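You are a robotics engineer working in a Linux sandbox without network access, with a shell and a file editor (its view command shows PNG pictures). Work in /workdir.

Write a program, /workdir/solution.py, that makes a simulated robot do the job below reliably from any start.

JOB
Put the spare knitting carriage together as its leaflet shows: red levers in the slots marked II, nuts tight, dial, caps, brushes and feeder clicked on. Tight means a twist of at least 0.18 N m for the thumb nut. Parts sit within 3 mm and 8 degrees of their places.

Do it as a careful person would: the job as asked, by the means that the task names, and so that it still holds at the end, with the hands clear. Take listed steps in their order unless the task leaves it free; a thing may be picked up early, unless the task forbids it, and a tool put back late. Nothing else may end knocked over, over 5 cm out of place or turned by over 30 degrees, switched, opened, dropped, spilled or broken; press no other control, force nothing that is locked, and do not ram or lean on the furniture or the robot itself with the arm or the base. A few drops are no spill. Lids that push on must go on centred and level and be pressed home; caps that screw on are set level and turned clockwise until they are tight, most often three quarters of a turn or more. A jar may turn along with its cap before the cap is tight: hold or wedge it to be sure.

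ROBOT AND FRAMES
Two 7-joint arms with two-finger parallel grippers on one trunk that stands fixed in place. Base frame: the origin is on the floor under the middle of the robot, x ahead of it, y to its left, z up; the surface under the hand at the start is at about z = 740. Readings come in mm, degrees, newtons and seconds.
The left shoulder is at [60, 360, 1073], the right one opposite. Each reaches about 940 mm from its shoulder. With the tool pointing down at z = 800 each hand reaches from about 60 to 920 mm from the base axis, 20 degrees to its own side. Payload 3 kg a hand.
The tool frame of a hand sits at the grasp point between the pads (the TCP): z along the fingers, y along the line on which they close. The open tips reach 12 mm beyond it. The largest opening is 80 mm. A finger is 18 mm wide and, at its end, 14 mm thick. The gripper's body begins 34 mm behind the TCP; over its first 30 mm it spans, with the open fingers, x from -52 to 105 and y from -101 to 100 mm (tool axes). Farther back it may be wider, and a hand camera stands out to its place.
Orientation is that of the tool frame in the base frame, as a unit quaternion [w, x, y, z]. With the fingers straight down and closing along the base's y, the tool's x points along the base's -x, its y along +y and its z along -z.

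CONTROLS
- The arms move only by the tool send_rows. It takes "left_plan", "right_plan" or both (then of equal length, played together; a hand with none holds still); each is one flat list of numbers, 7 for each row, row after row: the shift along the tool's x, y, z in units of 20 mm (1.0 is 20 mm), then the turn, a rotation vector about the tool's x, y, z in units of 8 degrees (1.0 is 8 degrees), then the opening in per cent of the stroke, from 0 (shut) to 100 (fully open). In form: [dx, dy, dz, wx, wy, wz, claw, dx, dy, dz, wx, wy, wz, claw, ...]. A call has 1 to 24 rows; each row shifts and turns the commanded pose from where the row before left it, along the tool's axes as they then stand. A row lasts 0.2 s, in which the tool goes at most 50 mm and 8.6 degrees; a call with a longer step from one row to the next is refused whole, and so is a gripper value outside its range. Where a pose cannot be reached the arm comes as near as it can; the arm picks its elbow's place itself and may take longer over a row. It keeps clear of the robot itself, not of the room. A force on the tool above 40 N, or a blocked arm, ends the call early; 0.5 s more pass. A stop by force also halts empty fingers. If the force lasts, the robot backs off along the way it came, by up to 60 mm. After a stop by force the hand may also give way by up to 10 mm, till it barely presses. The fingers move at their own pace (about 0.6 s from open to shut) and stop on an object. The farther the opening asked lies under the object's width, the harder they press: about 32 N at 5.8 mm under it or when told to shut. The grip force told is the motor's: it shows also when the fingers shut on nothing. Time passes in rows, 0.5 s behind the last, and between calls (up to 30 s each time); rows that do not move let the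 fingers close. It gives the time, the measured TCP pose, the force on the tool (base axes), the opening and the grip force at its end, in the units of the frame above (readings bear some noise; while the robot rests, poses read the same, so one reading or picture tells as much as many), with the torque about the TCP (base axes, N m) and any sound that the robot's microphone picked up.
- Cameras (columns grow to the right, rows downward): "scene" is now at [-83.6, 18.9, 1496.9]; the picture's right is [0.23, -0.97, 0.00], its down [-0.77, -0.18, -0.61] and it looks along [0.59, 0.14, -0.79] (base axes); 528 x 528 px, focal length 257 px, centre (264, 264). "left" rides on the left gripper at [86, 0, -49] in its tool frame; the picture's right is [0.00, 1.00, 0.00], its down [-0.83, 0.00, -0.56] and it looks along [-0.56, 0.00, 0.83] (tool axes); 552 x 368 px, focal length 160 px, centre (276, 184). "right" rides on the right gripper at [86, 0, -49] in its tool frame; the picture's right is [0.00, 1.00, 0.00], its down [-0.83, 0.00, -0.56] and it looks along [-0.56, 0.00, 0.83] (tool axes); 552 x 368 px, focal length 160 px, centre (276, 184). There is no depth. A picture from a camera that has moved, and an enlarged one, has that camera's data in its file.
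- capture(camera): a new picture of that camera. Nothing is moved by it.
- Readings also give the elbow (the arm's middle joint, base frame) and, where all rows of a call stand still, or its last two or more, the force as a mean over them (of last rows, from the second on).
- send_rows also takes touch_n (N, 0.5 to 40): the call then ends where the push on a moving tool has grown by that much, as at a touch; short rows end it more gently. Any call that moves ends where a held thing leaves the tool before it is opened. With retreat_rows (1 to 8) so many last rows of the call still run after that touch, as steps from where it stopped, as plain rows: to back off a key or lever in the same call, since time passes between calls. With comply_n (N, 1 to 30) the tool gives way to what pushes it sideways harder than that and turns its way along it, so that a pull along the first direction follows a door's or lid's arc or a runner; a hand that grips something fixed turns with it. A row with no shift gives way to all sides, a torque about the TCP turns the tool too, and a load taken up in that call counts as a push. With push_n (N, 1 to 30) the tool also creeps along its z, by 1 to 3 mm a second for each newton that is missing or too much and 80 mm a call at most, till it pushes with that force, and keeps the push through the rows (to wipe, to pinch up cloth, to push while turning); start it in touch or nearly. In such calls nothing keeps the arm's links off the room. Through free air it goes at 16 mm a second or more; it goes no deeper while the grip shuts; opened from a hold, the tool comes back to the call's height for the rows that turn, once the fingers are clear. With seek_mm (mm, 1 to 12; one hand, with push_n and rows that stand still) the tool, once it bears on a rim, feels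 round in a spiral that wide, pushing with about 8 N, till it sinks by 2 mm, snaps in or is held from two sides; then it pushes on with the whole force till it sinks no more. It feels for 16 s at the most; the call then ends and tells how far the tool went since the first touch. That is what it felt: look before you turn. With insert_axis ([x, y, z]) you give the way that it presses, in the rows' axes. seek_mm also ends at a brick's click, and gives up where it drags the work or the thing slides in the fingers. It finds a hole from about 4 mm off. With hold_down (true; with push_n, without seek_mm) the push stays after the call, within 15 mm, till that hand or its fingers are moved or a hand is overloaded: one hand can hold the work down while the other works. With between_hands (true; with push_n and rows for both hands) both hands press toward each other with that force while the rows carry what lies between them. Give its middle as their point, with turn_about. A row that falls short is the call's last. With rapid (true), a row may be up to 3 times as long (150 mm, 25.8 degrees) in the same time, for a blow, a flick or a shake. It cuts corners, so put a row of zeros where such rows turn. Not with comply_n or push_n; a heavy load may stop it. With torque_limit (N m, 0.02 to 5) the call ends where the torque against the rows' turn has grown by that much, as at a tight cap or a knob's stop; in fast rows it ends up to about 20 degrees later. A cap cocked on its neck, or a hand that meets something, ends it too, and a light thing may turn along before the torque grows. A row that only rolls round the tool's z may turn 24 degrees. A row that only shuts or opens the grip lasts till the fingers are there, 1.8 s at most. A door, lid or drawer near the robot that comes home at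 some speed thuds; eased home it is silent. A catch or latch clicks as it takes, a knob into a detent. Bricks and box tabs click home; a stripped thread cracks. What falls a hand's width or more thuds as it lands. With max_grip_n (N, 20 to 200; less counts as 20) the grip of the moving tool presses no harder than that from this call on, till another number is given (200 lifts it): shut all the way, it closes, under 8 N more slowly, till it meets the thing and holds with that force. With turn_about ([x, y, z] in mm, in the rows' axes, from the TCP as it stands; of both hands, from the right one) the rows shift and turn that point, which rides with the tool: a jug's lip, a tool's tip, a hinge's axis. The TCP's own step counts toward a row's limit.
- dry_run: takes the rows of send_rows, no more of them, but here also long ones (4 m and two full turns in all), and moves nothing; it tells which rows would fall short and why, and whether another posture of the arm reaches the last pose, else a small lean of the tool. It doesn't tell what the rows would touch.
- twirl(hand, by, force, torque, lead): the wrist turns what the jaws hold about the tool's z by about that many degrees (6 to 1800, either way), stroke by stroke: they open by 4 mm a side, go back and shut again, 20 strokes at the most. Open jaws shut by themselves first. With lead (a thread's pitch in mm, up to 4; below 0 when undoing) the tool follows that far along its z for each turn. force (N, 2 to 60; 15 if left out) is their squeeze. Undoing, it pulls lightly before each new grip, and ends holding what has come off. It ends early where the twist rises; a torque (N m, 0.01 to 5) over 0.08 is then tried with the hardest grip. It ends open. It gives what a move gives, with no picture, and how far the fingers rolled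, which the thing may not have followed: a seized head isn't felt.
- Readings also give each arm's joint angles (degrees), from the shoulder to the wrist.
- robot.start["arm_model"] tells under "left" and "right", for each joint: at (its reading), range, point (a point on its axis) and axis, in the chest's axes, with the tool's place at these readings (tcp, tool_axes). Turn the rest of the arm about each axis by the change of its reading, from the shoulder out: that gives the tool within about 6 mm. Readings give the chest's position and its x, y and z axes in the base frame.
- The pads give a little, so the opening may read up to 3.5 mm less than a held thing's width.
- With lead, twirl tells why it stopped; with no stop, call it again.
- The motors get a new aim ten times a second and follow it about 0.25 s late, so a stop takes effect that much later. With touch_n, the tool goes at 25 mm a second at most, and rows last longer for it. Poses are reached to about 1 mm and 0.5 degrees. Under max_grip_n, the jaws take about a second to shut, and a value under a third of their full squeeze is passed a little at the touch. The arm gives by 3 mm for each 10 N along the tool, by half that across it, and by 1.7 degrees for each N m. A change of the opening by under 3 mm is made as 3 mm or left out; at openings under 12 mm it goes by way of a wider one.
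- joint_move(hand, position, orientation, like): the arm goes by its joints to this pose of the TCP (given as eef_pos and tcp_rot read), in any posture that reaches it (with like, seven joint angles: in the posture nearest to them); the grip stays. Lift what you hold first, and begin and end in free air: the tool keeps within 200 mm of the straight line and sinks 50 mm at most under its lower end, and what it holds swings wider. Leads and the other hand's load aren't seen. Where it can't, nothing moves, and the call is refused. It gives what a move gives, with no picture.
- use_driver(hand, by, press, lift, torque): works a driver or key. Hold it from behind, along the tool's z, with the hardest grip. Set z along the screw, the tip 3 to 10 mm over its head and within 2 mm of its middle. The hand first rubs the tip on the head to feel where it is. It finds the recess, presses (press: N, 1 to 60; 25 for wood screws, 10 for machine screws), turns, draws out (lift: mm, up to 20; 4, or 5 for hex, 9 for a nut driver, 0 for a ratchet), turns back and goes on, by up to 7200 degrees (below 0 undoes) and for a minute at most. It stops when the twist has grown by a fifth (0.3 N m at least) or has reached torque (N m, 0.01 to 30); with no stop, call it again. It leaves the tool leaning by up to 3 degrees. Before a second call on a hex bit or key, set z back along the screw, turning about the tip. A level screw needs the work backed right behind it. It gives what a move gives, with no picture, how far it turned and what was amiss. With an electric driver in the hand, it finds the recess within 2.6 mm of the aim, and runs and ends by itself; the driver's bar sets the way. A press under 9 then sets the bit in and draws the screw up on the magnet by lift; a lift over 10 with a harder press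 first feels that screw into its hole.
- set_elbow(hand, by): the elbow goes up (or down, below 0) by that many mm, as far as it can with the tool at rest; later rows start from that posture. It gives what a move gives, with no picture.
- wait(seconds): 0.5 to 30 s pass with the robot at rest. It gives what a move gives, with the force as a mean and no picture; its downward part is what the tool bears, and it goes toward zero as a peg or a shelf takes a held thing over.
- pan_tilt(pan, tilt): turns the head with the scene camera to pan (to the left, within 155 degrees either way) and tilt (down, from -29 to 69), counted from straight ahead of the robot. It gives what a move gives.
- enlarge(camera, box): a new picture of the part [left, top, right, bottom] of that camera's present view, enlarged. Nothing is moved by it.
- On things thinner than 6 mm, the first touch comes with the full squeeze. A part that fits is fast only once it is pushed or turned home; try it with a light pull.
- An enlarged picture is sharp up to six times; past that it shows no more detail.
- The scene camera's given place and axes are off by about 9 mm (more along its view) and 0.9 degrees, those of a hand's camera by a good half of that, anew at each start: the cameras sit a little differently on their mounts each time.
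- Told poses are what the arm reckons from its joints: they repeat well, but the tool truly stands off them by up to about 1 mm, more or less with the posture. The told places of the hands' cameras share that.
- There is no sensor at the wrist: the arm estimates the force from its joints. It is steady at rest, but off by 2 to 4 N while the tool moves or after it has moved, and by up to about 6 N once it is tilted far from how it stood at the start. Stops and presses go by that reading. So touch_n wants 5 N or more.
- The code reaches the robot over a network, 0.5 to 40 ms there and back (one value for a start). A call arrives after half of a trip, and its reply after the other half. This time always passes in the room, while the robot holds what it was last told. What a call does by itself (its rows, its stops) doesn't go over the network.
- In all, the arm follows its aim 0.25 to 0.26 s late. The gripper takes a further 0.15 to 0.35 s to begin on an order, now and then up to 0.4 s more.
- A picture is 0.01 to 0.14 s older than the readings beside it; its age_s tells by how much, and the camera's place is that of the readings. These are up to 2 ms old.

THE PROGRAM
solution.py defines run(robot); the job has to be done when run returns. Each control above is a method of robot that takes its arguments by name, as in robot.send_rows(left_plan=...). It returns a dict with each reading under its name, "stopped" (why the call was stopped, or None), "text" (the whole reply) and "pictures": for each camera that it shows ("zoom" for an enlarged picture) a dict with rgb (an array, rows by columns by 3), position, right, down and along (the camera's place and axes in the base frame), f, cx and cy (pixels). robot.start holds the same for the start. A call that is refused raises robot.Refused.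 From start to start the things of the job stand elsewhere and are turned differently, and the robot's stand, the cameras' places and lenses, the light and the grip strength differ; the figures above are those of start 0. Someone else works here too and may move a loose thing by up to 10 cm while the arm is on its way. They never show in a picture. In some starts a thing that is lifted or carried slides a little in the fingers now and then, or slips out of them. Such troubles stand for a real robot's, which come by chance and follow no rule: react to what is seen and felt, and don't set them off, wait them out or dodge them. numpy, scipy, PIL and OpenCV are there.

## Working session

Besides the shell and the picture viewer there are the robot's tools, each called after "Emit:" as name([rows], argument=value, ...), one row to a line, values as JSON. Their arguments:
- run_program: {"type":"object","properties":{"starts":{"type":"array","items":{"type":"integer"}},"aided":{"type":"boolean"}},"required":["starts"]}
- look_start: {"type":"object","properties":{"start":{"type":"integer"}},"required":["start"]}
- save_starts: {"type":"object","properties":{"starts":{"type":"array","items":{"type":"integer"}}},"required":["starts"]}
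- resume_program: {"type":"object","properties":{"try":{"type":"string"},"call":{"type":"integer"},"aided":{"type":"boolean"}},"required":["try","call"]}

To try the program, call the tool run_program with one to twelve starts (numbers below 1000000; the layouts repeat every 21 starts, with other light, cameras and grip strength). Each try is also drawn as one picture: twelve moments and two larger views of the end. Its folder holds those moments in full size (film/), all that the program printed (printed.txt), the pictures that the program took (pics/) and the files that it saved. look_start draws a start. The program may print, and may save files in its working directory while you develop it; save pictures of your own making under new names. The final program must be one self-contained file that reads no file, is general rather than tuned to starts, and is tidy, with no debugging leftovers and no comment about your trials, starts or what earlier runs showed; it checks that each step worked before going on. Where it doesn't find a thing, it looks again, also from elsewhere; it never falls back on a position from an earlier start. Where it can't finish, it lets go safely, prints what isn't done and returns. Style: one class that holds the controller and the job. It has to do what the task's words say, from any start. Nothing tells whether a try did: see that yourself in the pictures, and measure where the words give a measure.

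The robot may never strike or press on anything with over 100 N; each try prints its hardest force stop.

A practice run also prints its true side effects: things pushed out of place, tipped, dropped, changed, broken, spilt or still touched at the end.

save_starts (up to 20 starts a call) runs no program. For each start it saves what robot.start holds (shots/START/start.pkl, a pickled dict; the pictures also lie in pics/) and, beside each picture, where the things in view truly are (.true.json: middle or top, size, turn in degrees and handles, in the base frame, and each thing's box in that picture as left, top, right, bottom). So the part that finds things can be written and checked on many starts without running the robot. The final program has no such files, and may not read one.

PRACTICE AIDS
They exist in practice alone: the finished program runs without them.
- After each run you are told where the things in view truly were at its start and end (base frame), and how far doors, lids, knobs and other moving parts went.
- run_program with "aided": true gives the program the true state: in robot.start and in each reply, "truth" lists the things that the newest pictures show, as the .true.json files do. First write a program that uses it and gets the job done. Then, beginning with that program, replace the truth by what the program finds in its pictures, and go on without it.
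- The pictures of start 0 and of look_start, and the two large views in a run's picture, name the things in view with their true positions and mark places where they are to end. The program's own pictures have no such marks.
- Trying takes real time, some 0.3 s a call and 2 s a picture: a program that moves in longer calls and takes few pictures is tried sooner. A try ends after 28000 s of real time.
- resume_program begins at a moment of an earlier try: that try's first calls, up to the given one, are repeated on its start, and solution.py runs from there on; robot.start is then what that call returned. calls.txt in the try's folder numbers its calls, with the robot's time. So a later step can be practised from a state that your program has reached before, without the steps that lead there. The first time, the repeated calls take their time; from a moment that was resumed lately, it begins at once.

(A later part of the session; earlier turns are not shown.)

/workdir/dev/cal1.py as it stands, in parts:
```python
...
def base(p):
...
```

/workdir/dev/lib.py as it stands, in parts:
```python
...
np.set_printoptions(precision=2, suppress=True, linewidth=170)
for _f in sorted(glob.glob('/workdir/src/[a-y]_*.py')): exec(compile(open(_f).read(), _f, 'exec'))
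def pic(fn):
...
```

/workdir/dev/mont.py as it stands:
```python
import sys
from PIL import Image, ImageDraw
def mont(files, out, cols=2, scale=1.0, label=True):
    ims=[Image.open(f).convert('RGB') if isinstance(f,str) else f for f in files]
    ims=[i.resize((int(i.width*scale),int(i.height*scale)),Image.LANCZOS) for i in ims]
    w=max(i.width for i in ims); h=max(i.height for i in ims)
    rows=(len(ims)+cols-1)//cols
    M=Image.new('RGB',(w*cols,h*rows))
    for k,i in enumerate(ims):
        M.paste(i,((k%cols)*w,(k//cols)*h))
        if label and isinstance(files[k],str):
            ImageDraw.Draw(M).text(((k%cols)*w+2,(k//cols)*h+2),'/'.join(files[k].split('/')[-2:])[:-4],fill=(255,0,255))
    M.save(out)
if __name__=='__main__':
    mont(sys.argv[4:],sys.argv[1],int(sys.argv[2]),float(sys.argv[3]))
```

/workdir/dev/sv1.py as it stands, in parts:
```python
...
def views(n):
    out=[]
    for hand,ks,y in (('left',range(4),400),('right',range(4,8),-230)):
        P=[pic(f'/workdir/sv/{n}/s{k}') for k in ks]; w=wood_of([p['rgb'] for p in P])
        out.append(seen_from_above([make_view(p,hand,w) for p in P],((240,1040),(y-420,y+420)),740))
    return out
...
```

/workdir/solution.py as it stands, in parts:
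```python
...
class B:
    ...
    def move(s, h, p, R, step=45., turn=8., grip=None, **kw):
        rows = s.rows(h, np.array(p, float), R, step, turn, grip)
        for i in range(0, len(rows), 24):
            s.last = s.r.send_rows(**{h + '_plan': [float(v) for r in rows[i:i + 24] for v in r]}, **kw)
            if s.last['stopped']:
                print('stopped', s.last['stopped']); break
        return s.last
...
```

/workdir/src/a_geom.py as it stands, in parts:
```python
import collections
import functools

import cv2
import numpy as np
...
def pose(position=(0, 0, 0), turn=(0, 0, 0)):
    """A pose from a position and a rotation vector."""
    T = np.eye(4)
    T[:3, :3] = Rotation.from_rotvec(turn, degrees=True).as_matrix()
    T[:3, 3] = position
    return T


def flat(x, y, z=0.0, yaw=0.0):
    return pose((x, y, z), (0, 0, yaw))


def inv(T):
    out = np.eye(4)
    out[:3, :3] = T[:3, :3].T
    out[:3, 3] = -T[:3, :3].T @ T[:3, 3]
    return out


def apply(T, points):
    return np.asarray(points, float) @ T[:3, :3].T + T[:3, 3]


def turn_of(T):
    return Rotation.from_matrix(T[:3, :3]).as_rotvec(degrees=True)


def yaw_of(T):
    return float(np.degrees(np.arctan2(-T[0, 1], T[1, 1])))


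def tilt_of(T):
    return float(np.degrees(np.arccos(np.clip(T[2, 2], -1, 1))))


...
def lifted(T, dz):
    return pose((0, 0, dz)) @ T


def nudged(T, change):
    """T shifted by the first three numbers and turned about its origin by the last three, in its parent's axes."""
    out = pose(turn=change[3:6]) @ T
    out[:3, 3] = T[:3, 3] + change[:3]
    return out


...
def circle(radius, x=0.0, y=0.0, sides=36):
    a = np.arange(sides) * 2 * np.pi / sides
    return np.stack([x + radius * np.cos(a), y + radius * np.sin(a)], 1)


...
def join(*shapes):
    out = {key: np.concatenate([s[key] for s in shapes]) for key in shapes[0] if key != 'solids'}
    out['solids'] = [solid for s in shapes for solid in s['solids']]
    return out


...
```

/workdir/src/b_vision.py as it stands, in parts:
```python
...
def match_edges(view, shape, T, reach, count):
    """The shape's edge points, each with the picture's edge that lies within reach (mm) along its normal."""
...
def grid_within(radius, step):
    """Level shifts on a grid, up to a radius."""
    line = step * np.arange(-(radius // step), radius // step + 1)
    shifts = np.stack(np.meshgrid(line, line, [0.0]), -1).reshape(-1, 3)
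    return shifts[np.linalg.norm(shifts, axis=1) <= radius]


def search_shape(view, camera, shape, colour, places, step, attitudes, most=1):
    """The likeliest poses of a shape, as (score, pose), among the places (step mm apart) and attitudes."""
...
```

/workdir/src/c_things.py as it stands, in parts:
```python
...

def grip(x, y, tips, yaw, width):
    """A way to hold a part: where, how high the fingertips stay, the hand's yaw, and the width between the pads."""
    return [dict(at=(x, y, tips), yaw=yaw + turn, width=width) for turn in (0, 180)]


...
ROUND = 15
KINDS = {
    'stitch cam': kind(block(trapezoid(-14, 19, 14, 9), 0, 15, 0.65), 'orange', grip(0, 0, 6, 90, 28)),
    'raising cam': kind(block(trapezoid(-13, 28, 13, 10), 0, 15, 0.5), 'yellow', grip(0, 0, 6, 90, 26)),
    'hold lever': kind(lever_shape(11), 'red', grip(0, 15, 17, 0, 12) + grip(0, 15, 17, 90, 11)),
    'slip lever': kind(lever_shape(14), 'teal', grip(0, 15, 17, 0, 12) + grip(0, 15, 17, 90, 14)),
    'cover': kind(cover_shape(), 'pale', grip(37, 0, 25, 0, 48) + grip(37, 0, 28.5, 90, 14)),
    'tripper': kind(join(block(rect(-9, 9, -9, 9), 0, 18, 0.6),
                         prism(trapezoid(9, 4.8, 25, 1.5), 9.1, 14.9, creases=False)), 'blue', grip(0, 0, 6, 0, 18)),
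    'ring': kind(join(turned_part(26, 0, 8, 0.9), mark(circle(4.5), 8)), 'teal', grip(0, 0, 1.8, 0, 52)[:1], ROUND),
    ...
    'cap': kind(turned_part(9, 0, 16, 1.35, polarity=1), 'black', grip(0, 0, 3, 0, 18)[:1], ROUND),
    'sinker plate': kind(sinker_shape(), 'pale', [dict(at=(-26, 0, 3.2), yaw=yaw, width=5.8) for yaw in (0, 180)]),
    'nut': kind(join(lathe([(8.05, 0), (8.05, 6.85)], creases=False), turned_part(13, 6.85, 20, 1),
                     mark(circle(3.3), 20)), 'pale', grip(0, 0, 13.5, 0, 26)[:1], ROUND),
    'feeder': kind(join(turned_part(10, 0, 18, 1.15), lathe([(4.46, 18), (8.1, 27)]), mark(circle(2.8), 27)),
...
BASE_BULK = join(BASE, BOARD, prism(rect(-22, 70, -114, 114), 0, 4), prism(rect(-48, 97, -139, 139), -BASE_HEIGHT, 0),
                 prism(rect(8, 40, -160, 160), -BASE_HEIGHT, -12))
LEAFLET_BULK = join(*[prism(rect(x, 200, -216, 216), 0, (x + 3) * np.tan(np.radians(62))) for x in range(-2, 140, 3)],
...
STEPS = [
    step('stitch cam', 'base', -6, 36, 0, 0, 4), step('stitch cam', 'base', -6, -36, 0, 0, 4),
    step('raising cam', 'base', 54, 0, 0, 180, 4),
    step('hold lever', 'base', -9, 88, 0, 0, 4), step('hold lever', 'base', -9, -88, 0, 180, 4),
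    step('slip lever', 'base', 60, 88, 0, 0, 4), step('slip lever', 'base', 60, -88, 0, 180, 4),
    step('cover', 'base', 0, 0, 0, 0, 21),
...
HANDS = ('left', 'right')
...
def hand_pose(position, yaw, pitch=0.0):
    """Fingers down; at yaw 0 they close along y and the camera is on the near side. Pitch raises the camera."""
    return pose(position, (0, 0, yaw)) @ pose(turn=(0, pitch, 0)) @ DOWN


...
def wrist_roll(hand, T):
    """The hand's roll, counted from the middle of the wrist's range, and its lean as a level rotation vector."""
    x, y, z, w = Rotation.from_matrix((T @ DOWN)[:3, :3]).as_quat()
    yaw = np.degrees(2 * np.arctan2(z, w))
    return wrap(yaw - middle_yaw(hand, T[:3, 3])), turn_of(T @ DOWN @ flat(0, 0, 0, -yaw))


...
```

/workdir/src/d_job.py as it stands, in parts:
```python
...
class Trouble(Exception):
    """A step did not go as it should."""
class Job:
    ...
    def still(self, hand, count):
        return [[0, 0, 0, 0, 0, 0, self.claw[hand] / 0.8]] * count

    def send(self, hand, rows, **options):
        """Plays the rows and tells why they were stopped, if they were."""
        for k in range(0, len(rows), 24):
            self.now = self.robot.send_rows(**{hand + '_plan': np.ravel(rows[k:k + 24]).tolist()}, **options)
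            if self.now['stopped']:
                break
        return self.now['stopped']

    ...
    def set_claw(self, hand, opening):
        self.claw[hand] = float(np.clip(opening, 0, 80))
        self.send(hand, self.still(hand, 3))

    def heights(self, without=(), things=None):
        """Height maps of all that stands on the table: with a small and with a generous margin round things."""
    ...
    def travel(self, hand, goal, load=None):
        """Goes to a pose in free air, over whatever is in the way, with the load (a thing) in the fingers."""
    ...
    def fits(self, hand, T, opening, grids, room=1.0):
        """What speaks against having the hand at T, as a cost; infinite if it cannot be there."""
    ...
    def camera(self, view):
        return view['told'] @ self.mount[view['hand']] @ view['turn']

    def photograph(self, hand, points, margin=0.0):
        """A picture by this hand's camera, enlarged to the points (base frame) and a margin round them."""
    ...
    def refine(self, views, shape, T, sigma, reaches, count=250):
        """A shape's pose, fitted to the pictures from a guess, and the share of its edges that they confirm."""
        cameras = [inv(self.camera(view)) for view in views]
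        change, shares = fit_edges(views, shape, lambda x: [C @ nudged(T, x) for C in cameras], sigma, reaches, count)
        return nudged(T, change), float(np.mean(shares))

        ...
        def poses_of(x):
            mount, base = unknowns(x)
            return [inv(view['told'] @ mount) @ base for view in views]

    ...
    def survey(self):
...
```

```bash
cd /workdir && sed -i 's/prism(rect(8, 40, -160, 160), -BASE_HEIGHT, -12))/prism(rect(0, 28, -168, 168), -BASE_HEIGHT, -12))/' src/c_things.py && cat > src/e_job.py <<'EOF'

    # ------------------------------------------------------------ planning

    def best_turn(self, hand, name, T, hold, opening, grids):
        """The cost of the best way to have this hold on a part at T, and T turned to suit it."""
        turned = [T @ flat(0, 0, 0, yaw) for yaw in range(0, 360, KINDS[name]['spin'])]
        return min(((self.fits(hand, T @ hold, opening, grids), T) for T in turned), key=lambda option: option[0])

    def pick_ups(self, thing, grids, fetching):
        """All the ways to pick a thing up, cheapest first."""
        ways = []
        for hand, (hold, width, opening, cost) in itertools.product(HANDS, holds(thing['kind'], fetching)):
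            more, T = self.best_turn(hand, thing['kind'], thing['pose'], hold, opening, grids)
            if more < np.inf:
                ways.append(dict(hand=hand, hold=hold, width=width, opening=opening, start=T, cost=cost + more))
        return sorted(ways, key=lambda way: way['cost'])

    def plan_fitting(self, thing, goal, grids):
        """The best way to take a thing straight to its place, if there is one."""
        plans = []
        for way in self.pick_ups(thing, grids, False):
            if plans and way['cost'] > plans[0]['cost']:
                break
            cost, T = self.best_turn(way['hand'], thing['kind'], goal, way['hold'], way['width'] + RELEASE, grids)
            if cost < np.inf:
                plans.append(dict(way, goal=T, cost=way['cost'] + cost + 2 * (way['hand'] == 'right')))
                plans.sort(key=lambda plan: plan['cost'])
        return plans[0] if plans else None

    def free_spots(self, thing, grid):
        """Places near the robot with room for a thing, nearest to it first."""
        room = cv2.distanceTransform(np.uint8(grid <= self.table + 1), cv2.DIST_L2, 3)
        spots = [np.array([x, y]) for x in range(320, 640, 25) for y in range(-250, 560, 25)
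                 if room[tuple(((x, y) - MAP_CORNER).astype(int))] > KINDS[thing['kind']]['size'] / 2 + 12]
        return sorted(spots, key=lambda spot: np.linalg.norm(spot - thing['pose'][:2, 3])
                      + 0.7 * np.linalg.norm(spot - self.base[:2, 3])
                      - 2 * min(room[tuple((spot - MAP_CORNER).astype(int))], 70))

    def plan_fetching(self, thing, goal, grids):
        """A way to move a thing to a free spot from which it can be fitted, if there is one."""
        spots = self.free_spots(thing, grids[1])[:25]
        for way in self.pick_ups(thing, grids, True)[:8]:
            for spot, turn in itertools.product(spots, (0, 40, -40)):
                T = nudged(way['start'], (0, 0, 0, 0, 0, turn))
                T[:2, 3] += spot - apply(T, KINDS[thing['kind']]['middle'])[:2]
                T = flat(*T[:2, 3], self.table, yaw_of(T))
                if self.fits(way['hand'], T @ way['hold'], way['opening'], grids) < 8:
                    if goal is None or self.plan_fitting(dict(thing, pose=T), goal, grids):
                        return dict(way, goal=T)
        return None

    # ------------------------------------------------------------ picking up

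    def close_look(self, hand, thing, margin):
        return self.photograph(hand, apply(thing['pose'], KINDS[thing['kind']]['cloud']), margin)

    def sight(self, view, thing, radius):
        """Looks for a thing near where it was, and notes its pose if it is there."""
        part, T = KINDS[thing['kind']], thing['pose']
        span = 0 if part['spin'] == ROUND else 12 if part['size'] < 100 else 4
        attitudes = [nudged(T, (*-T[:3, 3], 0, 0, yaw)) for yaw in np.linspace(-span, span, 5 if span else 1)]
        found = search_shape(view, self.camera(view), part['shape'], part['colour'],
                             grid_within(radius, 1.5) + T[:3, 3], 1.5, attitudes)
        if not found:
            return False
        lean = 3.0 if thing['kind'] == 'sinker plate' else 0.1
        T, share = self.refine([view], part['shape'], found[0][1], (3, 3, 0.4 + lean, lean, lean, 6), (2.5, 1.5, 1, 0.6))
        note('sight', thing['kind'], 'score', found[0][0], 'share', share, 'moved', T[:3, 3] - thing['pose'][:3, 3], 'tilt', tilt_of(T))  #DEV
        if share > 0.45 and found[0][0] > 0.35:
            thing['pose'] = T
        return thing['pose'] is T

    def grasp(self, thing, plan):
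        """Closes the fingers on a thing and measures how it sits in them. False if it has to be planned anew."""
        hand, shape = plan['hand'], KINDS[thing['kind']]['shape']
        thing['pose'] = plan['start']
        self.use(hand)
        self.claw[hand] = plan['opening']
        self.travel(hand, lifted(thing['pose'] @ plan['hold'], 55))
        above = self.close_look(hand, thing, 14)
        if not self.sight(above, thing, 12):
            raise Trouble(f"the {thing['kind']} is not where it was")
        at = thing['pose'] @ plan['hold']
        if self.fits(hand, at, plan['opening'], self.heights([thing]), 0.3) == np.inf:
            return False
        self.move(hand, [lifted(at, 28)], 15)
        if self.move(hand, [lifted(at, 20), lifted(at, 3)], 5, touch_n=9) or self.move(hand, [at], 2, touch_n=9):
            raise Trouble(f"the fingers met something beside the {thing['kind']}")
        note('at grasp', (inv(at) @ self.tcp(hand))[:3, 3], 'force', self.now[hand + '_contact_force'])  #DEV
        self.set_claw(hand, 0)
        note('closed', self.width(hand), 'of', plan['width'], 'force', self.now[hand + '_contact_force'], self.now[hand + '_grip_force'])  #DEV
        if not -4.5 < self.width(hand) - plan['width'] < 3.0 + plan['cost'] / 10:
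            raise Trouble(f"the fingers did not close well on the {thing['kind']}")
        tcp = self.tcp(hand)
        expected = inv(tcp) @ thing['pose']
        expected = pose((0, -(expected @ plan['hold'])[1, 3], 0)) @ expected
        thing['pose'], before = tcp @ expected, thing['pose']
        view = self.close_look(hand, thing, 5)
        pivot = pose((0, 0, 5))

        def held(x):
            return inv(tcp) @ pose(x[:3]) @ tcp @ pivot @ pose(x[3:6], x[6:9]) @ inv(pivot) @ expected

        x, shares = fit_edges([above, view], shape,
                              lambda x: [inv(self.camera(above)) @ pose(x[:3]) @ before, inv(self.camera(view)) @ tcp @ held(x)],
                              (1, 1, 1, 0.5, 0.5, 0.2, 1, 1, 3), (2, 1.2, 0.8, 0.6))
        thing['held'] = held(x)
        thing['first'] = self.in_hand(view, thing)[0]
        note('held', x, shares, 'vs plan', (thing['held'] @ plan['hold'])[:3, 3], turn_of(thing['held'] @ plan['hold']))  #DEV
        return True

    def in_hand(self, view, thing):
        """The pose of a held thing in the tool's frame by this picture alone, and the share of its edges confirmed."""
        eye, pivot = inv(self.camera(view)) @ view['tcp'], pose((0, 0, 5))

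        def held(x):
            return pivot @ pose(x[:3], x[3:]) @ inv(pivot) @ thing['held']

        x, shares = fit_edges([view], KINDS[thing['kind']]['shape'], lambda x: [eye @ held(x)],
                              (1.5, 0.3, 2, 1, 4, 2), (3, 2, 1.2, 0.8, 0.6))
        return held(x), shares[0]

    def check_hold(self, hand, thing):
        """Looks at how the thing sits in the fingers now."""
        thing['pose'] = self.tcp(hand) @ thing['held']
        now, share = self.in_hand(self.close_look(hand, thing, 5), thing)
        slide = now @ inv(thing['first'])
        points = apply(thing['held'], KINDS[thing['kind']]['cloud'])
        most = np.linalg.norm(apply(slide, points) - points, axis=1).max()
        note('slide', slide[:3, 3], turn_of(slide), 'most', most, 'share', share, 'width', self.width(hand))  #DEV
        if most > 0.8:
            thing['held'], thing['first'] = slide @ thing['held'], now

    # ------------------------------------------------------------ putting down

    def let_go(self, hand, thing, opening):
        """Opens the fingers round a thing and takes them straight up."""
        thing['pose'] = self.tcp(hand) @ thing.pop('held')
        self.set_claw(hand, opening)
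        self.move(hand, [lifted(self.tcp(hand), 8)], 4)
        self.move(hand, [lifted(self.tcp(hand), 50)], 20)

    def put_down(self, thing, plan):
        hand = plan['hand']
        self.travel(hand, lifted(plan['goal'] @ inv(thing['held']), 14), thing)
        self.check_hold(hand, thing)
        seat = plan['goal'] @ inv(thing['held'])
        self.move(hand, [lifted(seat, 4), lifted(seat, -0.8)], 2, touch_n=7)
        note('put down', (inv(seat) @ self.tcp(hand))[:3, 3], self.now[hand + '_contact_force'], self.now['stopped'])  #DEV
        self.let_go(hand, thing, plan['opening'])
        thing['pose'] = plan['goal']

    def insert(self, thing, plan, step):
        hand, goal = plan['hand'], plan['goal']
        self.travel(hand, lifted(goal @ inv(thing['held']), step['entry'] + 14), thing)
        self.check_hold(hand, thing)
        seat = goal @ inv(thing['held'])

        def tell(what):  #DEV
            note(what, self.tcp(hand)[:3, 3] - seat[:3, 3], turn_of(inv(seat) @ self.tcp(hand)), 'F', self.now[hand + '_contact_force'], 'w', self.width(hand), self.now['stopped'], sounds(self.now))  #DEV

        self.move(hand, [lifted(seat, step['entry'] + 10), lifted(seat, step['entry'] + 4)], 4)
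        tell('hover')  #DEV
        self.move(hand, [lifted(seat, step['entry'] + 1.5), lifted(seat, -1.5)], 2, touch_n=9)
        tell('down')  #DEV
        if step['how'] == 'click':
            self.send(hand, self.still(hand, 10), push_n=28)
            tell('pushed')  #DEV
        elif step['how'] == 'screw':
            self.screw(hand, thing, seat)
        elif self.tcp(hand)[2, 3] - seat[2, 3] > 1.5:
            self.send(hand, self.still(hand, 10), push_n=10, seek_mm=4)
            tell('sought')  #DEV
        self.let_go(hand, thing, plan['width'] + RELEASE)
        thing['pose'] = goal
        T, share = self.refine([self.close_look(hand, thing, 8)], KINDS[thing['kind']]['shape'], goal,
                               (1, 1, 1.5, 1.5, 1.5, 2), (2.5, 1.5, 1, 0.6))
        note('seated', (inv(goal) @ T)[:3, 3], turn_of(inv(goal) @ T), 'share', share)  #DEV
        thing['pose'] = T if thing['kind'] in ('cover', 'sinker plate') else goal

    def screw(self, hand, thing, seat):
        raise SystemExit

    # ------------------------------------------------------------ the job

    def place_of(self, step):
        """Where a step's part belongs, in the robot's frame."""
        if step['on'] == 'base':
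            return self.base @ step['place']
        carrier = next(thing['pose'] for thing in self.fitted if thing['kind'] == step['on'])
        level = flat(*apply(carrier, step['place'][:3, 3])[:2], 0, yaw_of(carrier))
        level[2, 3] = self.base[2, 3] + step['place'][2, 3] + (-1 if step['on'] == 'sinker plate' else 0)
        return level

    def do_step(self, step):
        goal = self.place_of(step)
        for attempt in range(4):
            things = [thing for thing in self.loose if thing['kind'] == step['kind']]
            plans = [(self.plan_fitting(thing, goal, self.heights([thing])), thing) for thing in things]
            plan, thing = min(plans, key=lambda p: p[0]['cost'] if p[0] else np.inf)
            direct = plan is not None and plan['cost'] < 30
            if not direct:
                plan = self.plan_fetching(thing, goal, self.heights([thing]))
            note('STEP', len(self.fitted), step['kind'], 'direct' if direct else 'fetch', plan['hand'], 'cost', plan['cost'], 'from', thing['pose'][:2, 3], 'roll', wrist_roll(plan['hand'], plan['start'] @ plan['hold']), wrist_roll(plan['hand'], plan['goal'] @ plan['hold'])[0])  #DEV
            if not self.grasp(thing, plan):
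                continue
            if not direct:
                self.put_down(thing, plan)
                continue
            self.insert(thing, plan, step)
            self.loose = [other for other in self.loose if other is not thing]
            self.fitted.append(thing)
            return
        raise Trouble('no way')

    def run(self):
        self.survey()
        note('base', self.base[:3, 3], yaw_of(self.base), 'leaflet', (inv(self.base) @ self.leaflet)[:3, 3], yaw_of(self.leaflet))  #DEV
        for hand in HANDS: note('mount', self.mount[hand][:3, 3], turn_of(self.mount[hand]))  #DEV
        note('stock', ' '.join(f"{t['kind']}({t['pose'][0, 3]:.0f},{t['pose'][1, 3]:.0f})" for t in self.loose))  #DEV
        for step in STEPS:
            self.do_step(step)


def run(robot):
    Job(robot).run()
EOF
python3 - <<'EOF'
s=open('/workdir/src/c_things.py').read()
s+='''

RELEASE = 8.0       # by how much the fingers open to let a fitted part go


@functools.cache
def holds(name, fetching):
    """The tool's poses in a part's frame, each with the width held, the opening beforehand, and a cost.

    A part that is only fetched may be held low, with the hand leaning far and not square to its faces.
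    """
    out = []
    for way in KINDS[name]['grips']:
        x, y, tips = way['at']
        skews = (0, 15, -15) if fetching and KINDS[name]['spin'] != ROUND else (0,)
        for pitch, skew in itertools.product((0, 15, -15, 30, -28, 38, 45) if fetching else (0, 8, -8, 16, -16), skews):
            T = hand_pose((0, 0, 0), way['yaw'] + skew, pitch)
            pad, lowest = apply(T, (0, 0, 3)), apply(T, [(-9, 0, 12), (9, 0, 12)])[:, 2].min()
            height = way.get('low', tips) if fetching else tips
            out.append((pose((x - pad[0], y - pad[1], height - lowest)) @ T, way['width'],
                        way['width'] + 14 + 0.4 * abs(skew), (0.3 if fetching else 0.9) * abs(pitch) + 0.6 * abs(skew)))
    return out
'''
s=s.replace('''def grip(x, y, tips, yaw, width):''','''def grip(x, y, tips, yaw, width, low=None):''').replace("width=width) for turn","width=width, low=low or tips) for turn")
s=s.replace("grip(0, 0, 6, 90, 28)","grip(0, 0, 6, 90, 28, 2)").replace("grip(0, 0, 6, 90, 26)","grip(0, 0, 6, 90, 26, 2)").replace("grip(0, 0, 6, 0, 18)","grip(0, 0, 6, 0, 18, 2)").replace("grip(0, 0, 13.5, 0, 26)","grip(0, 0, 13.5, 0, 26, 5)")
s=s.replace("[dict(at=(-26, 0, 3.2), yaw=yaw, width=5.8) for yaw in (0, 180)]","grip(-26, 0, 3.2, 0, 5.8)").replace("way.get('low', tips)","way['low']")
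open('/workdir/src/c_things.py','w').write(s)
s=open('/workdir/src/a_geom.py').read()
open('/workdir/src/a_geom.py','w').write(s.replace('import functools\n','import functools\nimport itertools\n'))
EOF
cat > src/z_dev.py <<'EOF'


# ================================================================ development only
import pickle, time, traceback
_STATE = dict(n=0, k=0, t=0.0, log=[], save=True)


def note(*items):
    def text(v):
        if isinstance(v, (float, np.floating)):
            return f'{v:.2f}'
        if isinstance(v, (np.ndarray, list, tuple)):
            return '[' + ' '.join(text(u) for u in v) + ']'
        return str(v)
    print(f"{_STATE['n']:3d} {_STATE['t']:4.0f}s", *[text(v) for v in items], flush=True)


def sounds(reply):
    return ' | '.join(l for l in reply['text'].split('\n') if not l.startswith(('t:', 'left_', 'right_', 'chest', 'head')))[:300]


class Recorder:
    def __init__(self, robot):
        self._robot, self.start, self.Refused = robot, robot.start, robot.Refused
        self._file = open('log.pkl', 'wb') if _STATE['save'] else None
        self._dump(('start', {}, robot.start))

    def _dump(self, item):
        if self._file:
            name, args, reply = item
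            if isinstance(reply, dict):
                reply = dict(reply, pictures={c: dict(p, rgb=cv2.imencode('.png', np.asarray(p['rgb'], np.uint8))[1]) for c, p in reply.get('pictures', {}).items()})
            pickle.dump((name, args, reply), self._file)
            self._file.flush()

    def __getattr__(self, name):
        def call(**args):
            _STATE['n'] += 1
            try:
                reply = getattr(self._robot, name)(**args)
            except self.Refused as e:
                self._dump((name, args, str(e)))
                note('REFUSED', name, e)
                raise
            _STATE['t'] = reply.get('t', _STATE['t'])
            self._dump((name, args, reply))
            return reply
        return call


_fit_edges, _make_view = fit_edges, make_view


def make_view(*args, **kw):
    return dict(_make_view(*args, **kw), n=_STATE['n'])


def fit_edges(views, shape, poses_of, sigma, reaches, count=250, first=None):
    x, shares = _fit_edges(views, shape, poses_of, sigma, reaches, count, first)
    for view, T, share in zip(views, poses_of(x), shares):
        if 'overlay' not in view:
            view['overlay'] = np.clip(view['rgb'], 0, 255).astype(np.uint8)[..., ::-1].copy()
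        im = view['overlay'] if view['rgb'].shape[0] > 400 else view['overlay'].copy()
        m = match_edges(view, shape, T, 0.6, count)
        for uv, found, s, scale in zip(m['uv'], m['found'], m['strength'], m['scale']):
            good = s > 0.012 and np.linalg.norm(uv - found) / scale < 2.2 * np.hypot(0.12, 0.4 / scale)
            cv2.circle(im, tuple(((uv - 0.5) * 8).astype(int).tolist()), 7, (0, 255, 0) if good else (255, 0, 255), -1, cv2.LINE_AA, 3)
        cv2.imwrite(f"{_STATE.get('dir', '.')}/f{view['n']:03d}.jpg", im, [cv2.IMWRITE_JPEG_QUALITY, 88])
    return x, shares


def run(robot):
    t0 = time.time()
    job = Job(Recorder(robot))
    try:
        job.run()
    except (Exception, SystemExit):
        note('EXCEPTION', traceback.format_exc()[-900:])
    note('END real', time.time() - t0, 'cpu', time.process_time())
    return job
EOF
cat > dev/build.py <<'EOF'
import glob, sys, re
final = len(sys.argv) > 1 and sys.argv[1] == 'final'
src = ''.join(open(f).read() for f in sorted(glob.glob('/workdir/src/[a-y]_*.py')))
if final:
    src = ''.join(l for l in src.splitlines(True) if not l.rstrip().endswith('#DEV'))
    src = re.sub(r'\n\n\n(?=[ ])', '\n\n', src)
else:
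    src += open('/workdir/src/z_dev.py').read()
    for extra in sys.argv[2:]: src += '\n\n' + open(extra).read()
compile(src, 'solution.py', 'exec')
open('/workdir/solution.py', 'w').write(src)
print(len(src.splitlines()), 'lines')
EOF
cat > dev/replay.py <<'EOF'
"""python3 dev/replay.py RUN [own]: plays a run's recorded replies to the present sources (or the run's own solution)."""
import sys, pickle, glob, os, numpy as np, cv2
np.set_printoptions(precision=2, suppress=True, linewidth=170)
def records(run):
    out=[]
    with open(f'{run}/log.pkl','rb') as f:
        while True:
            try: out.append(pickle.load(f))
            except Exception: return out
def full(reply):
    return dict(reply,pictures={c:dict(p,rgb=cv2.imdecode(p['rgb'],1)) for c,p in reply.get('pictures',{}).items()})
class Fake:
    class Refused(Exception): pass
    def __init__(s,run,upto=10**9): s.r=records(run)[:upto+1]; s.k=0; s.start=full(s.r[0][2])
    def __getattr__(s,name):
        def call(**a):
            s.k+=1
            if s.k>=len(s.r): raise SystemExit('end of record')
            n,_,rep=s.r[s.k]
            if n!=name: raise SystemExit(f'diverged at {s.k}: {name} vs recorded {n}')
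            if isinstance(rep,str): raise s.Refused(rep)
            return full(rep)
        return call
def load(run=None):
    G={}
    if run: exec(compile(open(f'{run}/solution.py').read(),f'{run}/solution.py','exec'),G)
    else:
        for f in sorted(glob.glob('/workdir/src/[a-z]_*.py')): exec(compile(open(f).read(),f,'exec'),G)
    os.makedirs('/tmp/rp',exist_ok=True); G['_STATE'].update(save=False,dir='/tmp/rp'); return G
if __name__=='__main__':
    run=sys.argv[1]; G=load(run if 'own' in sys.argv else None); G['run'](Fake(run))
EOF
python3 dev/build.py
```

```text
1224 lines
```

Emit:
run_program(starts=[0])

```text
start 0: the program ran to its end; ended at 307 s after 178 calls; force stops 0; side effects: none; picture: runs/011_start0/film.png
truly, at the start (base frame, mm): raising cam middle [416.0, 254.0, 747.0], turned -22.0 degrees; stitch cam middle [773.0, -198.0, 747.0], turned -87.0 degrees; stitch cam middle [681.0, -240.0, 747.0], turned 146.0 degrees; loose hold lever middle [385.0, 178.0, 756.0], turned 108.0 degrees; loose slip lever middle [481.0, 133.0, 756.0], turned -137.0 degrees; loose hold lever middle [584.0, -265.0, 756.0], turned -127.0 degrees; loose slip lever middle [345.0, -201.0, 756.0], turned 67.0 degrees; carriage cover middle [640.0, 480.0, 759.0], turned 96.0 degrees; dial ring middle [484.0, -67.0, 744.0], turned -177.0 degrees; loose carriage handle middle [836.0, 477.0, 766.0], turned 4.0 degrees; counter tripper middle [653.0, -128.0, 749.0], turned -28.0 degrees; sinker plate middle [366.0, 454.0, 749.0], turned 149.0 degrees; numbered dial middle [840.0, -311.0, 748.0], turned 138.0 degrees; handle cap middle [393.0, -94.0, 748.0], turned 140.0 degrees; handle cap middle [461.0, -233.0, 748.0], turned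 -3.0 degrees; thumb nut middle [393.0, 86.0, 750.0], turned 41.0 degrees
truly, at the end (base frame, mm): stitch cam middle [633.0, 186.0, 769.0], turned -90.0 degrees; stitch cam middle [634.0, 114.0, 769.0], turned -90.0 degrees; loose hold lever middle [631.0, 238.0, 778.0], turned 91.0 degrees; loose slip lever middle [700.0, 63.0, 778.0], turned -90.0 degrees; loose hold lever middle [631.0, 63.0, 778.0], turned -90.0 degrees; loose slip lever middle [699.0, 238.0, 778.0], turned 90.0 degrees; carriage cover middle [664.0, 150.0, 781.0], turned -90.0 degrees; dial ring middle [484.0, -67.0, 744.0], turned -177.0 degrees; loose carriage handle middle [836.0, 477.0, 766.0], turned 4.0 degrees; counter tripper middle [718.0, 150.0, 795.0], turned -90.0 degrees; sinker plate middle [366.0, 454.0, 749.0], turned 149.0 degrees; numbered dial middle [840.0, -311.0, 748.0], turned 138.0 degrees; handle cap middle [393.0, -94.0, 748.0], turned 140.0 degrees; handle cap middle [461.0, -233.0, 748.0], turned -3.0 degrees; thumb nut middle [393.0, 86.0, 750.0], turned 41.0 degrees; brush wheel middle [652.0, -65.0, 749.0], turned 149.0 degrees
[-0.15 -0.35 0.14] share 0.99
146  255s STEP 7 cover direct left cost 3.11 from [666.38 481.88] roll [39.66 [0.01 -0.03 -0.00]] -116.06
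149  261s sight cover score 0.65 share 0.61 moved [-1.32 0.37 0.40] tilt 0.05
152  266s at grasp [0.49 -0.43 -0.24] force [1.00 0.80 1.00]
153  267s closed 47.70 of 48 force [0.90 1.00 1.30] 31.90
154  267s held [-0.05 0.04 0.08 0.34 0.47 0.06 0.30 -0.25 0.11] [0.62 0.83] vs plan [-0.08 0.54 0.22] [0.19 -0.42 0.02]
157  275s slide [-0.10 -0.38 0.39] [-0.11 0.42 -0.23] most 1.16 share 0.65 width 47.70
158  276s hover [-0.67 0.22 25.04] [0.44 -0.03 0.24] F [-0.30 1.60 -0.20] w 47.70 None left joints allow a turn about the tool's z of: [30.0, -310.0]
159  280s down [0.33 -0.48 0.84] [0.10 0.32 -0.22] F [-2.50 0.50 6.80] w 47.70 None left joints allow a turn about the tool's z of: [30.0, -310.0]
163  284s seated [0.85 -0.33 0.24] [0.04 -0.65 0.09] share 0.64
163  284s STEP 8 tripper direct left cost 3.01 from [651.15 -133.85] roll [-33.59 [-0.01 -0.00 -0.00]] -116.83
165  289s sight tripper score 0.84 share 0.99 moved [-1.13 -2.14 -0.30] tilt 0.01
168  293s at grasp [-0.41 -0.13 -0.45] force [-0.20 0.70 1.50]
169  295s closed 17.10 of 18 force [-0.30 0.70 1.50] 31.80
170  295s held [-0.10 -0.16 -0.28 -0.04 0.18 -0.06 0.09 0.36 -0.14] [0.99 1.00] vs plan [0.11 0.18 0.67] [0.14 0.27 -0.01]
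172  300s slide [0.63 -0.08 -0.30] [-0.01 0.20 -0.02] most 0.78 share 0.96 width 17.10
173  301s hover [-0.37 -0.71 8.19] [-0.31 -0.19 0.41] F [0.70 1.10 0.80] w 17.10 None left joints allow a turn about the tool's z of: [30.0, -310.0]
174  303s down [0.43 0.29 0.99] [-0.08 -0.07 -0.28] F [-0.80 1.10 5.30] w 17.10 None left joints allow a turn about the tool's z of: [30.0, -310.0]
178  307s seated [-0.13 0.18 -1.73] [-0.22 -6.98 0.96] share 0.83
178  307s EXCEPTION Traceback (most recent call last):
  File "solution.py", line 1220, in run
    job.run()
    ~~~~~~~^^
  File "solution.py", line 1140, in run
    self.do_step(step)
    ~~~~~~~~~~~~^^^^^^
  File "solution.py", line 1122, in do_step
    note('STEP', len(self.fitted), step['kind'], 'direct' if direct else 'fetch', plan['hand'], 'cost', plan['cost'], 'from', thing['pose'][:2, 3], 'roll', wrist_roll(plan['hand'], plan['start'] @ plan['hold']), wrist_roll(plan['hand'], plan['goal'] @ plan['hold'])[0])  #DEV
                                                                                  ~~~~^^^^^^^^
TypeError: 'NoneType' object is not subscriptable

178  307s END real 327.18 cpu 96.63
```

```bash
cd /workdir && cut -c1-210 runs/011_start0/printed.txt | sed 's/left joints allow.*//; s/right joints allow.*//' | head -90; cd runs/011_start0; python3 ../../dev/mont.py /tmp/m.png 3 0.9 f149.jpg f154.jpg f157.jpg f163.jpg f172.jpg f178.jpg
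```

```text
 33   54s base [639.91 149.44 762.64] 0.10 leaflet [172.12 -10.62 -21.46] -0.51
 33   54s mount [4.66 6.58 -1.68] [0.16 0.60 0.20]
 33   54s mount [-1.38 2.20 -3.20] [0.43 0.19 -0.30]
 33   54s stock stitch cam(683,-239) stitch cam(775,-196) dial(843,-309) ring(485,-66) nut(395,85) slip lever(484,132) nut(558,-128) cap(462,-231) slip lever(347,-200) hold lever(388,177) cap(394,-93) hold leve
 33   54s STEP 0 stitch cam direct right cost 7.05 from [774.96 -196.33] roll [34.77 [0.00 -0.01 -0.00]] 1.56
 35   75s sight stitch cam score 0.89 share 1.00 moved [-1.47 -1.69 -0.40] tilt 0.02
 38   79s at grasp [0.77 -0.07 -0.45] force [0.90 -0.90 1.40]
 39   80s closed 27.00 of 28 force [-0.40 -0.90 0.40] 32.70
 40   80s held [-0.02 0.29 -0.41 -0.08 -0.75 0.01 0.17 0.17 0.04] [1.00 1.00] vs plan [-0.45 -0.73 0.57] [0.27 0.24 0.02]
 43   87s slide [0.42 0.00 -0.57] [-0.21 0.46 -0.12] most 0.96 share 0.87 width 27.00
 44   88s hover [0.49 -0.01 8.16] [0.12 -0.36 -0.00] F [0.70 -2.80 0.20] w 27.00 None 
 45   90s down [-0.21 0.19 0.16] [0.12 0.12 -0.00] F [1.40 -0.60 1.10] w 27.00 None 
 49   94s seated [-0.42 0.34 -0.13] [-1.90 1.19 0.07] share 0.94
 49   94s STEP 1 stitch cam direct right cost 3.92 from [682.76 -238.69] roll [-90.36 [0.00 -0.00 -0.00]] 5.58
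 52  101s sight stitch cam score 0.98 share 1.00 moved [-1.16 -1.01 -0.34] tilt 0.01
 55  105s at grasp [-0.23 -0.33 0.23] force [-0.20 -1.40 -0.40]
 56  107s closed 27.00 of 28 force [0.50 -1.60 -0.50] 32.20
 57  107s held [0.19 -0.13 -0.33 -0.33 0.41 0.00 -0.24 0.19 -0.17] [1.00 1.00] vs plan [-0.53 0.39 0.00] [-0.47 0.25 -0.46]
 60  114s slide [0.00 -0.70 -0.61] [0.05 -0.18 -0.25] most 0.97 share 0.99 width 27.00
 61  115s hover [-0.26 0.58 8.07] [-0.03 -0.19 -0.12] F [0.50 -1.20 0.50] w 27.00 None 
 62  117s down [0.04 -0.02 -0.23] [0.05 0.22 -0.20] F [-1.10 -1.70 1.90] w 27.00 None 
 66  121s seated [0.39 0.70 -0.79] [-2.45 0.48 0.01] share 0.96
 66  121s STEP 2 raising cam direct left cost 9.32 from [417.89 252.81] roll [39.32 [-0.01 -0.00 0.00]] -26.53
 69  130s sight raising cam score 0.85 share 0.78 moved [-1.47 1.08 -0.08] tilt 0.02
 72  135s at grasp [-0.62 0.04 -0.38] force [-0.10 1.30 1.60]
 73  136s closed 25.10 of 26 force [0.30 1.40 1.30] 32.30
 74  136s held [0.06 -0.03 -0.10 -0.32 0.09 -0.07 0.09 -1.95 0.30] [0.78 0.84] vs plan [0.42 0.10 0.34] [0.30 -2.12 0.21]
 76  141s slide [-0.04 0.14 0.62] [-0.11 0.03 0.29] most 0.68 share 0.84 width 25.10
 77  142s hover [-0.30 -0.00 8.12] [0.40 0.08 0.15] F [1.10 0.90 1.40] w 25.10 None 
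 78  144s down [-0.20 -0.00 0.82] [-0.24 0.08 0.14] F [-0.90 1.80 3.80] w 25.10 None 
 82  148s seated [-1.14 -1.66 1.38] [-0.66 2.73 0.71] share 0.81
 82  148s STEP 3 hold lever direct left cost 0.70 from [387.79 177.12] roll [0.69 [0.00 -0.03 0.00]] -34.22
 84  151s sight hold lever score 0.90 share 0.98 moved [-1.70 0.88 0.22] tilt 0.05
 87  156s at grasp [-0.04 0.14 -0.36] force [0.00 1.30 1.30]
 88  157s closed 10.50 of 11 force [0.00 1.40 1.40] 32.10
 89  157s held [0.10 -0.39 -0.72 0.19 0.47 0.14 -0.64 -0.48 0.69] [0.91 0.99] vs plan [-0.13 0.40 1.23] [-0.65 -0.53 0.57]
 91  161s slide [0.84 0.07 -0.45] [0.22 -0.71 0.25] most 1.10 share 0.98 width 10.50
 92  163s hover [0.03 -0.31 7.92] [-0.09 0.07 0.11] F [-0.30 1.60 0.50] w 10.50 None 
 93  165s down [0.03 0.09 0.32] [-0.09 0.07 0.11] F [0.10 1.50 1.70] w 10.20 stopped in row 7 (left hand): the force on the tool changed by as much as was asked; the commanded pose now lies on the row's line, a
 97  169s seated [0.44 -0.39 0.50] [-0.73 -0.28 0.51] share 0.97
 97  169s STEP 4 hold lever direct right cost 2.23 from [585.36 -263.95] roll [-1.94 [-0.00 -0.01 -0.00]] 9.66
100  177s sight hold lever score 0.85 share 0.99 moved [-0.80 -1.34 0.06] tilt 0.05
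103  181s at grasp [0.08 -0.42 0.19] force [0.90 -0.40 -1.20]
104  183s closed 10.50 of 11 force [1.00 -0.50 -1.10] 32.20
105  183s held [0.34 0.44 -0.83 0.27 -0.44 0.17 0.54 -0.75 -0.42] [0.99 0.98] vs plan [-0.29 -0.40 0.82] [0.63 -0.76 -0.36]
107  188s slide [-0.03 -0.09 -0.20] [0.03 -0.13 -0.34] most 0.34 share 0.95 width 10.50
108  189s hover [-0.38 0.25 8.82] [-0.20 0.04 0.06] F [-0.40 -2.00 1.90] w 10.50 None 
109  191s down [0.32 0.15 1.82] [0.20 -0.36 -0.10] F [-1.80 -1.70 6.20] w 10.20 None 
110  198s sought [0.92 1.95 -1.08] [-0.12 0.77 0.55] F [-2.60 -1.20 -0.40] w 10.50 stopped in row 10 (right hand): it sank and bears again, or is held from two sides; the commanded pose is now the measured one 
114  202s seated [-0.89 0.54 3.11] [-0.69 0.47 -0.94] share 0.85
114  202s STEP 5 slip lever direct left cost 0.84 from [346.65 -200.15] roll [-6.73 [0.01 -0.02 0.00]] -35.36
117  212s sight slip lever score 0.79 share 0.99 moved [-0.40 -1.18 0.16] tilt 0.04
120  217s at grasp [0.39 0.07 0.21] force [-0.70 0.90 1.70]
121  218s closed 13.30 of 14 force [-0.50 0.80 2.00] 31.80
122  218s held [-0.12 -0.23 -0.39 0.09 0.47 0.11 -0.45 -0.97 0.78] [0.99 0.99] vs plan [-0.38 0.41 0.38] [-0.87 -1.02 0.90]
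125  226s slide [0.58 0.09 -0.28] [-0.14 -0.22 -0.18] most 0.72 share 0.93 width 13.30
126  228s hover [0.69 -0.02 7.67] [0.05 -0.11 -0.29] F [-0.20 1.10 0.40] w 13.30 None 
127  230s down [0.29 -0.32 0.77] [-0.20 -0.19 0.19] F [1.20 2.50 4.70] w 13.30 None 
131  234s seated [0.42 0.23 0.54] [-0.81 0.06 0.25] share 1.00
131  234s STEP 6 slip lever direct left cost 1.63 from [484.05 131.92] roll [-62.72 [-0.01 -0.00 -0.00]] -18.81
133  237s sight slip lever score 0.83 share 1.00 moved [-1.63 0.89 -0.08] tilt 0.01
136  241s at grasp [-0.00 0.41 -0.62] force [0.40 1.40 2.10]
137  243s closed 13.30 of 14 force [0.20 1.30 2.40] 31.70
138  243s held [-0.19 -0.13 -0.46 -0.29 0.24 0.05 0.08 0.38 0.09] [0.99 0.99] vs plan [-0.62 0.21 1.14] [0.45 0.40 -0.30]
140  247s slide [-0.11 -0.07 0.10] [0.05 -0.10 -0.26] most 0.36 share 1.00 width 13.30
141  249s hover [-0.06 -0.28 7.78] [0.15 -0.40 -0.04] F [-0.50 0.70 0.60] w 13.30 None 
142  251s down [-0.06 0.12 -0.32] [-0.18 0.25 -0.04] F [-1.20 0.40 4.10] w 13.30 None 
146  255s seated [-0.36 -1.12 0.36] [-0.15 -0.35 0.14] share 0.99
146  255s STEP 7 cover direct left cost 3.11 from [666.38 481.88] roll [39.66 [0.01 -0.03 -0.00]] -116.06
149  261s sight cover score 0.65 share 0.61 moved [-1.32 0.37 0.40] tilt 0.05
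152  266s at grasp [0.49 -0.43 -0.24] force [1.00 0.80 1.00]
153  267s closed 47.70 of 48 force [0.90 1.00 1.30] 31.90
154  267s held [-0.05 0.04 0.08 0.34 0.47 0.06 0.30 -0.25 0.11] [0.62 0.83] vs plan [-0.08 0.54 0.22] [0.19 -0.42 0.02]
157  275s slide [-0.10 -0.38 0.39] [-0.11 0.42 -0.23] most 1.16 share 0.65 width 47.70
158  276s hover [-0.67 0.22 25.04] [0.44 -0.03 0.24] F [-0.30 1.60 -0.20] w 47.70 None 
159  280s down [0.33 -0.48 0.84] [0.10 0.32 -0.22] F [-2.50 0.50 6.80] w 47.70 None 
163  284s seated [0.85 -0.33 0.24] [0.04 -0.65 0.09] share 0.64
163  284s STEP 8 tripper direct left cost 3.01 from [651.15 -133.85] roll [-33.59 [-0.01 -0.00 -0.00]] -116.83
165  289s sight tripper score 0.84 share 0.99 moved [-1.13 -2.14 -0.30] tilt 0.01
168  293s at grasp [-0.41 -0.13 -0.45] force [-0.20 0.70 1.50]
169  295s closed 17.10 of 18 force [-0.30 0.70 1.50] 31.80
170  295s held [-0.10 -0.16 -0.28 -0.04 0.18 -0.06 0.09 0.36 -0.14] [0.99 1.00] vs plan [0.11 0.18 0.67] [0.14 0.27 -0.01]
172  300s slide [0.63 -0.08 -0.30] [-0.01 0.20 -0.02] most 0.78 share 0.96 width 17.10
173  301s hover [-0.37 -0.71 8.19] [-0.31 -0.19 0.41] F [0.70 1.10 0.80] w 17.10 None 
174  303s down [0.43 0.29 0.99] [-0.08 -0.07 -0.28] F [-0.80 1.10 5.30] w 17.10 None 
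178  307s seated [-0.13 0.18 -1.73] [-0.22 -6.98 0.96] share 0.83
178  307s EXCEPTION Traceback (most recent call last):
  File "solution.py", line 1220, in run
    job.run()
    ~~~~~~~^^
```

View /tmp/m.png

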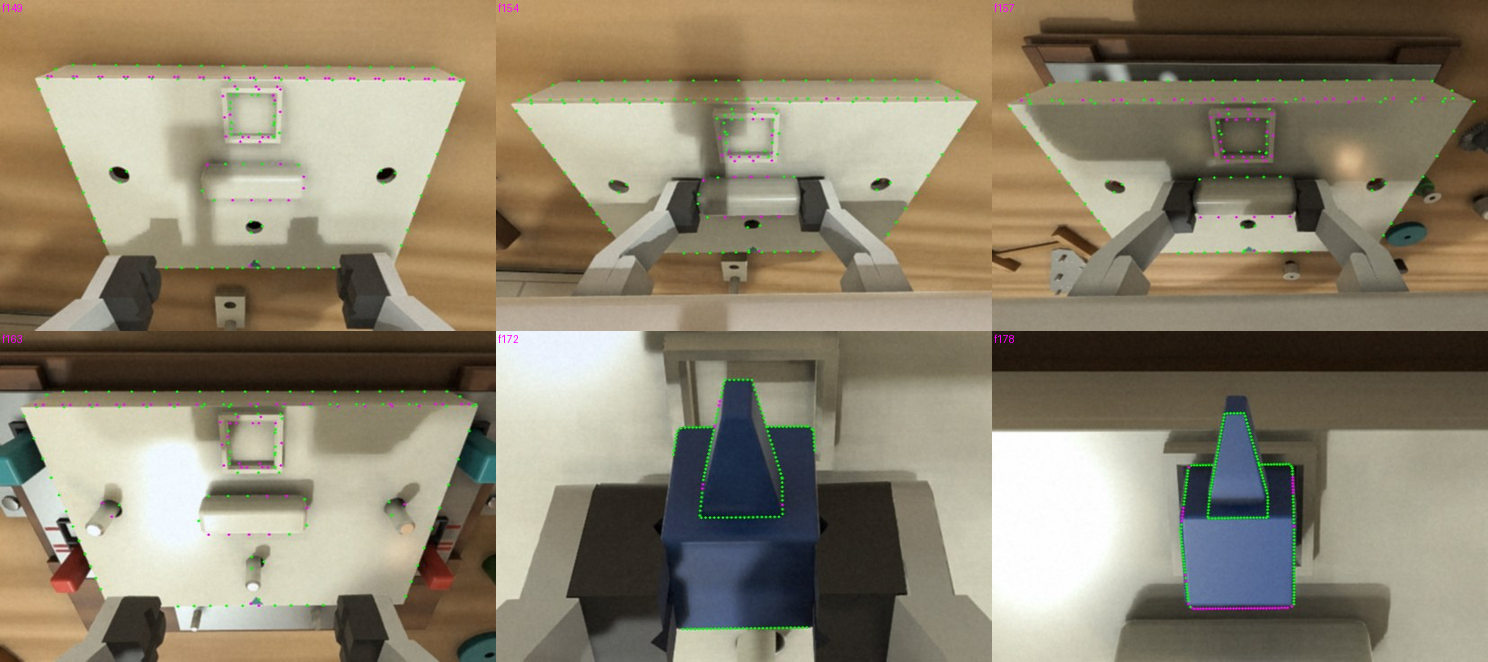

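```bash
cd /workdir/dev && cat > settle.py <<'EOF'
from lib import *
import replay
R=replay.records(sys.argv[1])
def tcp(r,h):
    w,x,y,z=r[h+'_tcp_rot']; return pose(r[h+'_eef_pos'],Rotation.from_quat([x,y,z,w]).as_rotvec(degrees=True))
now=R[0][2]; aim={h:tcp(now,h) for h in HANDS}
tm={h:inv(aim[h])@make_view(replay.full(now)['pictures'][h],h)['told'] for h in HANDS}
for k,(n,a,r) in enumerate(R[1:int(sys.argv[3])],1):
    if n=='send_rows':
        h='left' if 'left_plan' in a else 'right'; rows=np.reshape(a[h+'_plan'],(-1,7))
        for row in rows: aim[h]=aim[h]@pose(row[:3]*20,row[3:6]*8)
        now=r
        if k>=int(sys.argv[2]): print(k,h[0],len(rows),'t%.1f'%r['t'],'meas-aim',tcp(r,h)[:3,3]-aim[h][:3,3],turn_of(inv(aim[h])@tcp(r,h)),'F',r[h+'_contact_force'],(r['stopped'] or '')[:400])
        if r['stopped']: aim[h]=tcp(r,h)
    elif n=='enlarge' and k>=int(sys.argv[2]):
        h=a['camera']; T=make_view(replay.full(r)['pictures']['zoom'],h)['told']@inv(tm[h]); print(k,h[0],'   pic      meas-aim',T[:3,3]-aim[h][:3,3],turn_of(inv(aim[h])@T))
print(tm['left'],tm['right'])
EOF
python3 settle.py ../runs/011_start0 67 112
```

```text
Traceback (most recent call last):
  File "/workdir/dev/settle.py", line 1, in <module>
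    from lib import *
  File "/workdir/dev/lib.py", line 4, in <module>
    for _f in sorted(glob.glob('/workdir/src/[a-y]_*.py')): exec(compile(open(_f).read(), _f, 'exec'))
                                                                 ~~~~~~~^^^^^^^^^^^^^^^^^^^^^^^^^^^^^
  File "/workdir/src/e_job.py", line 4
    def best_turn(self, hand, name, T, hold, opening, grids):
IndentationError: unexpected indent
```

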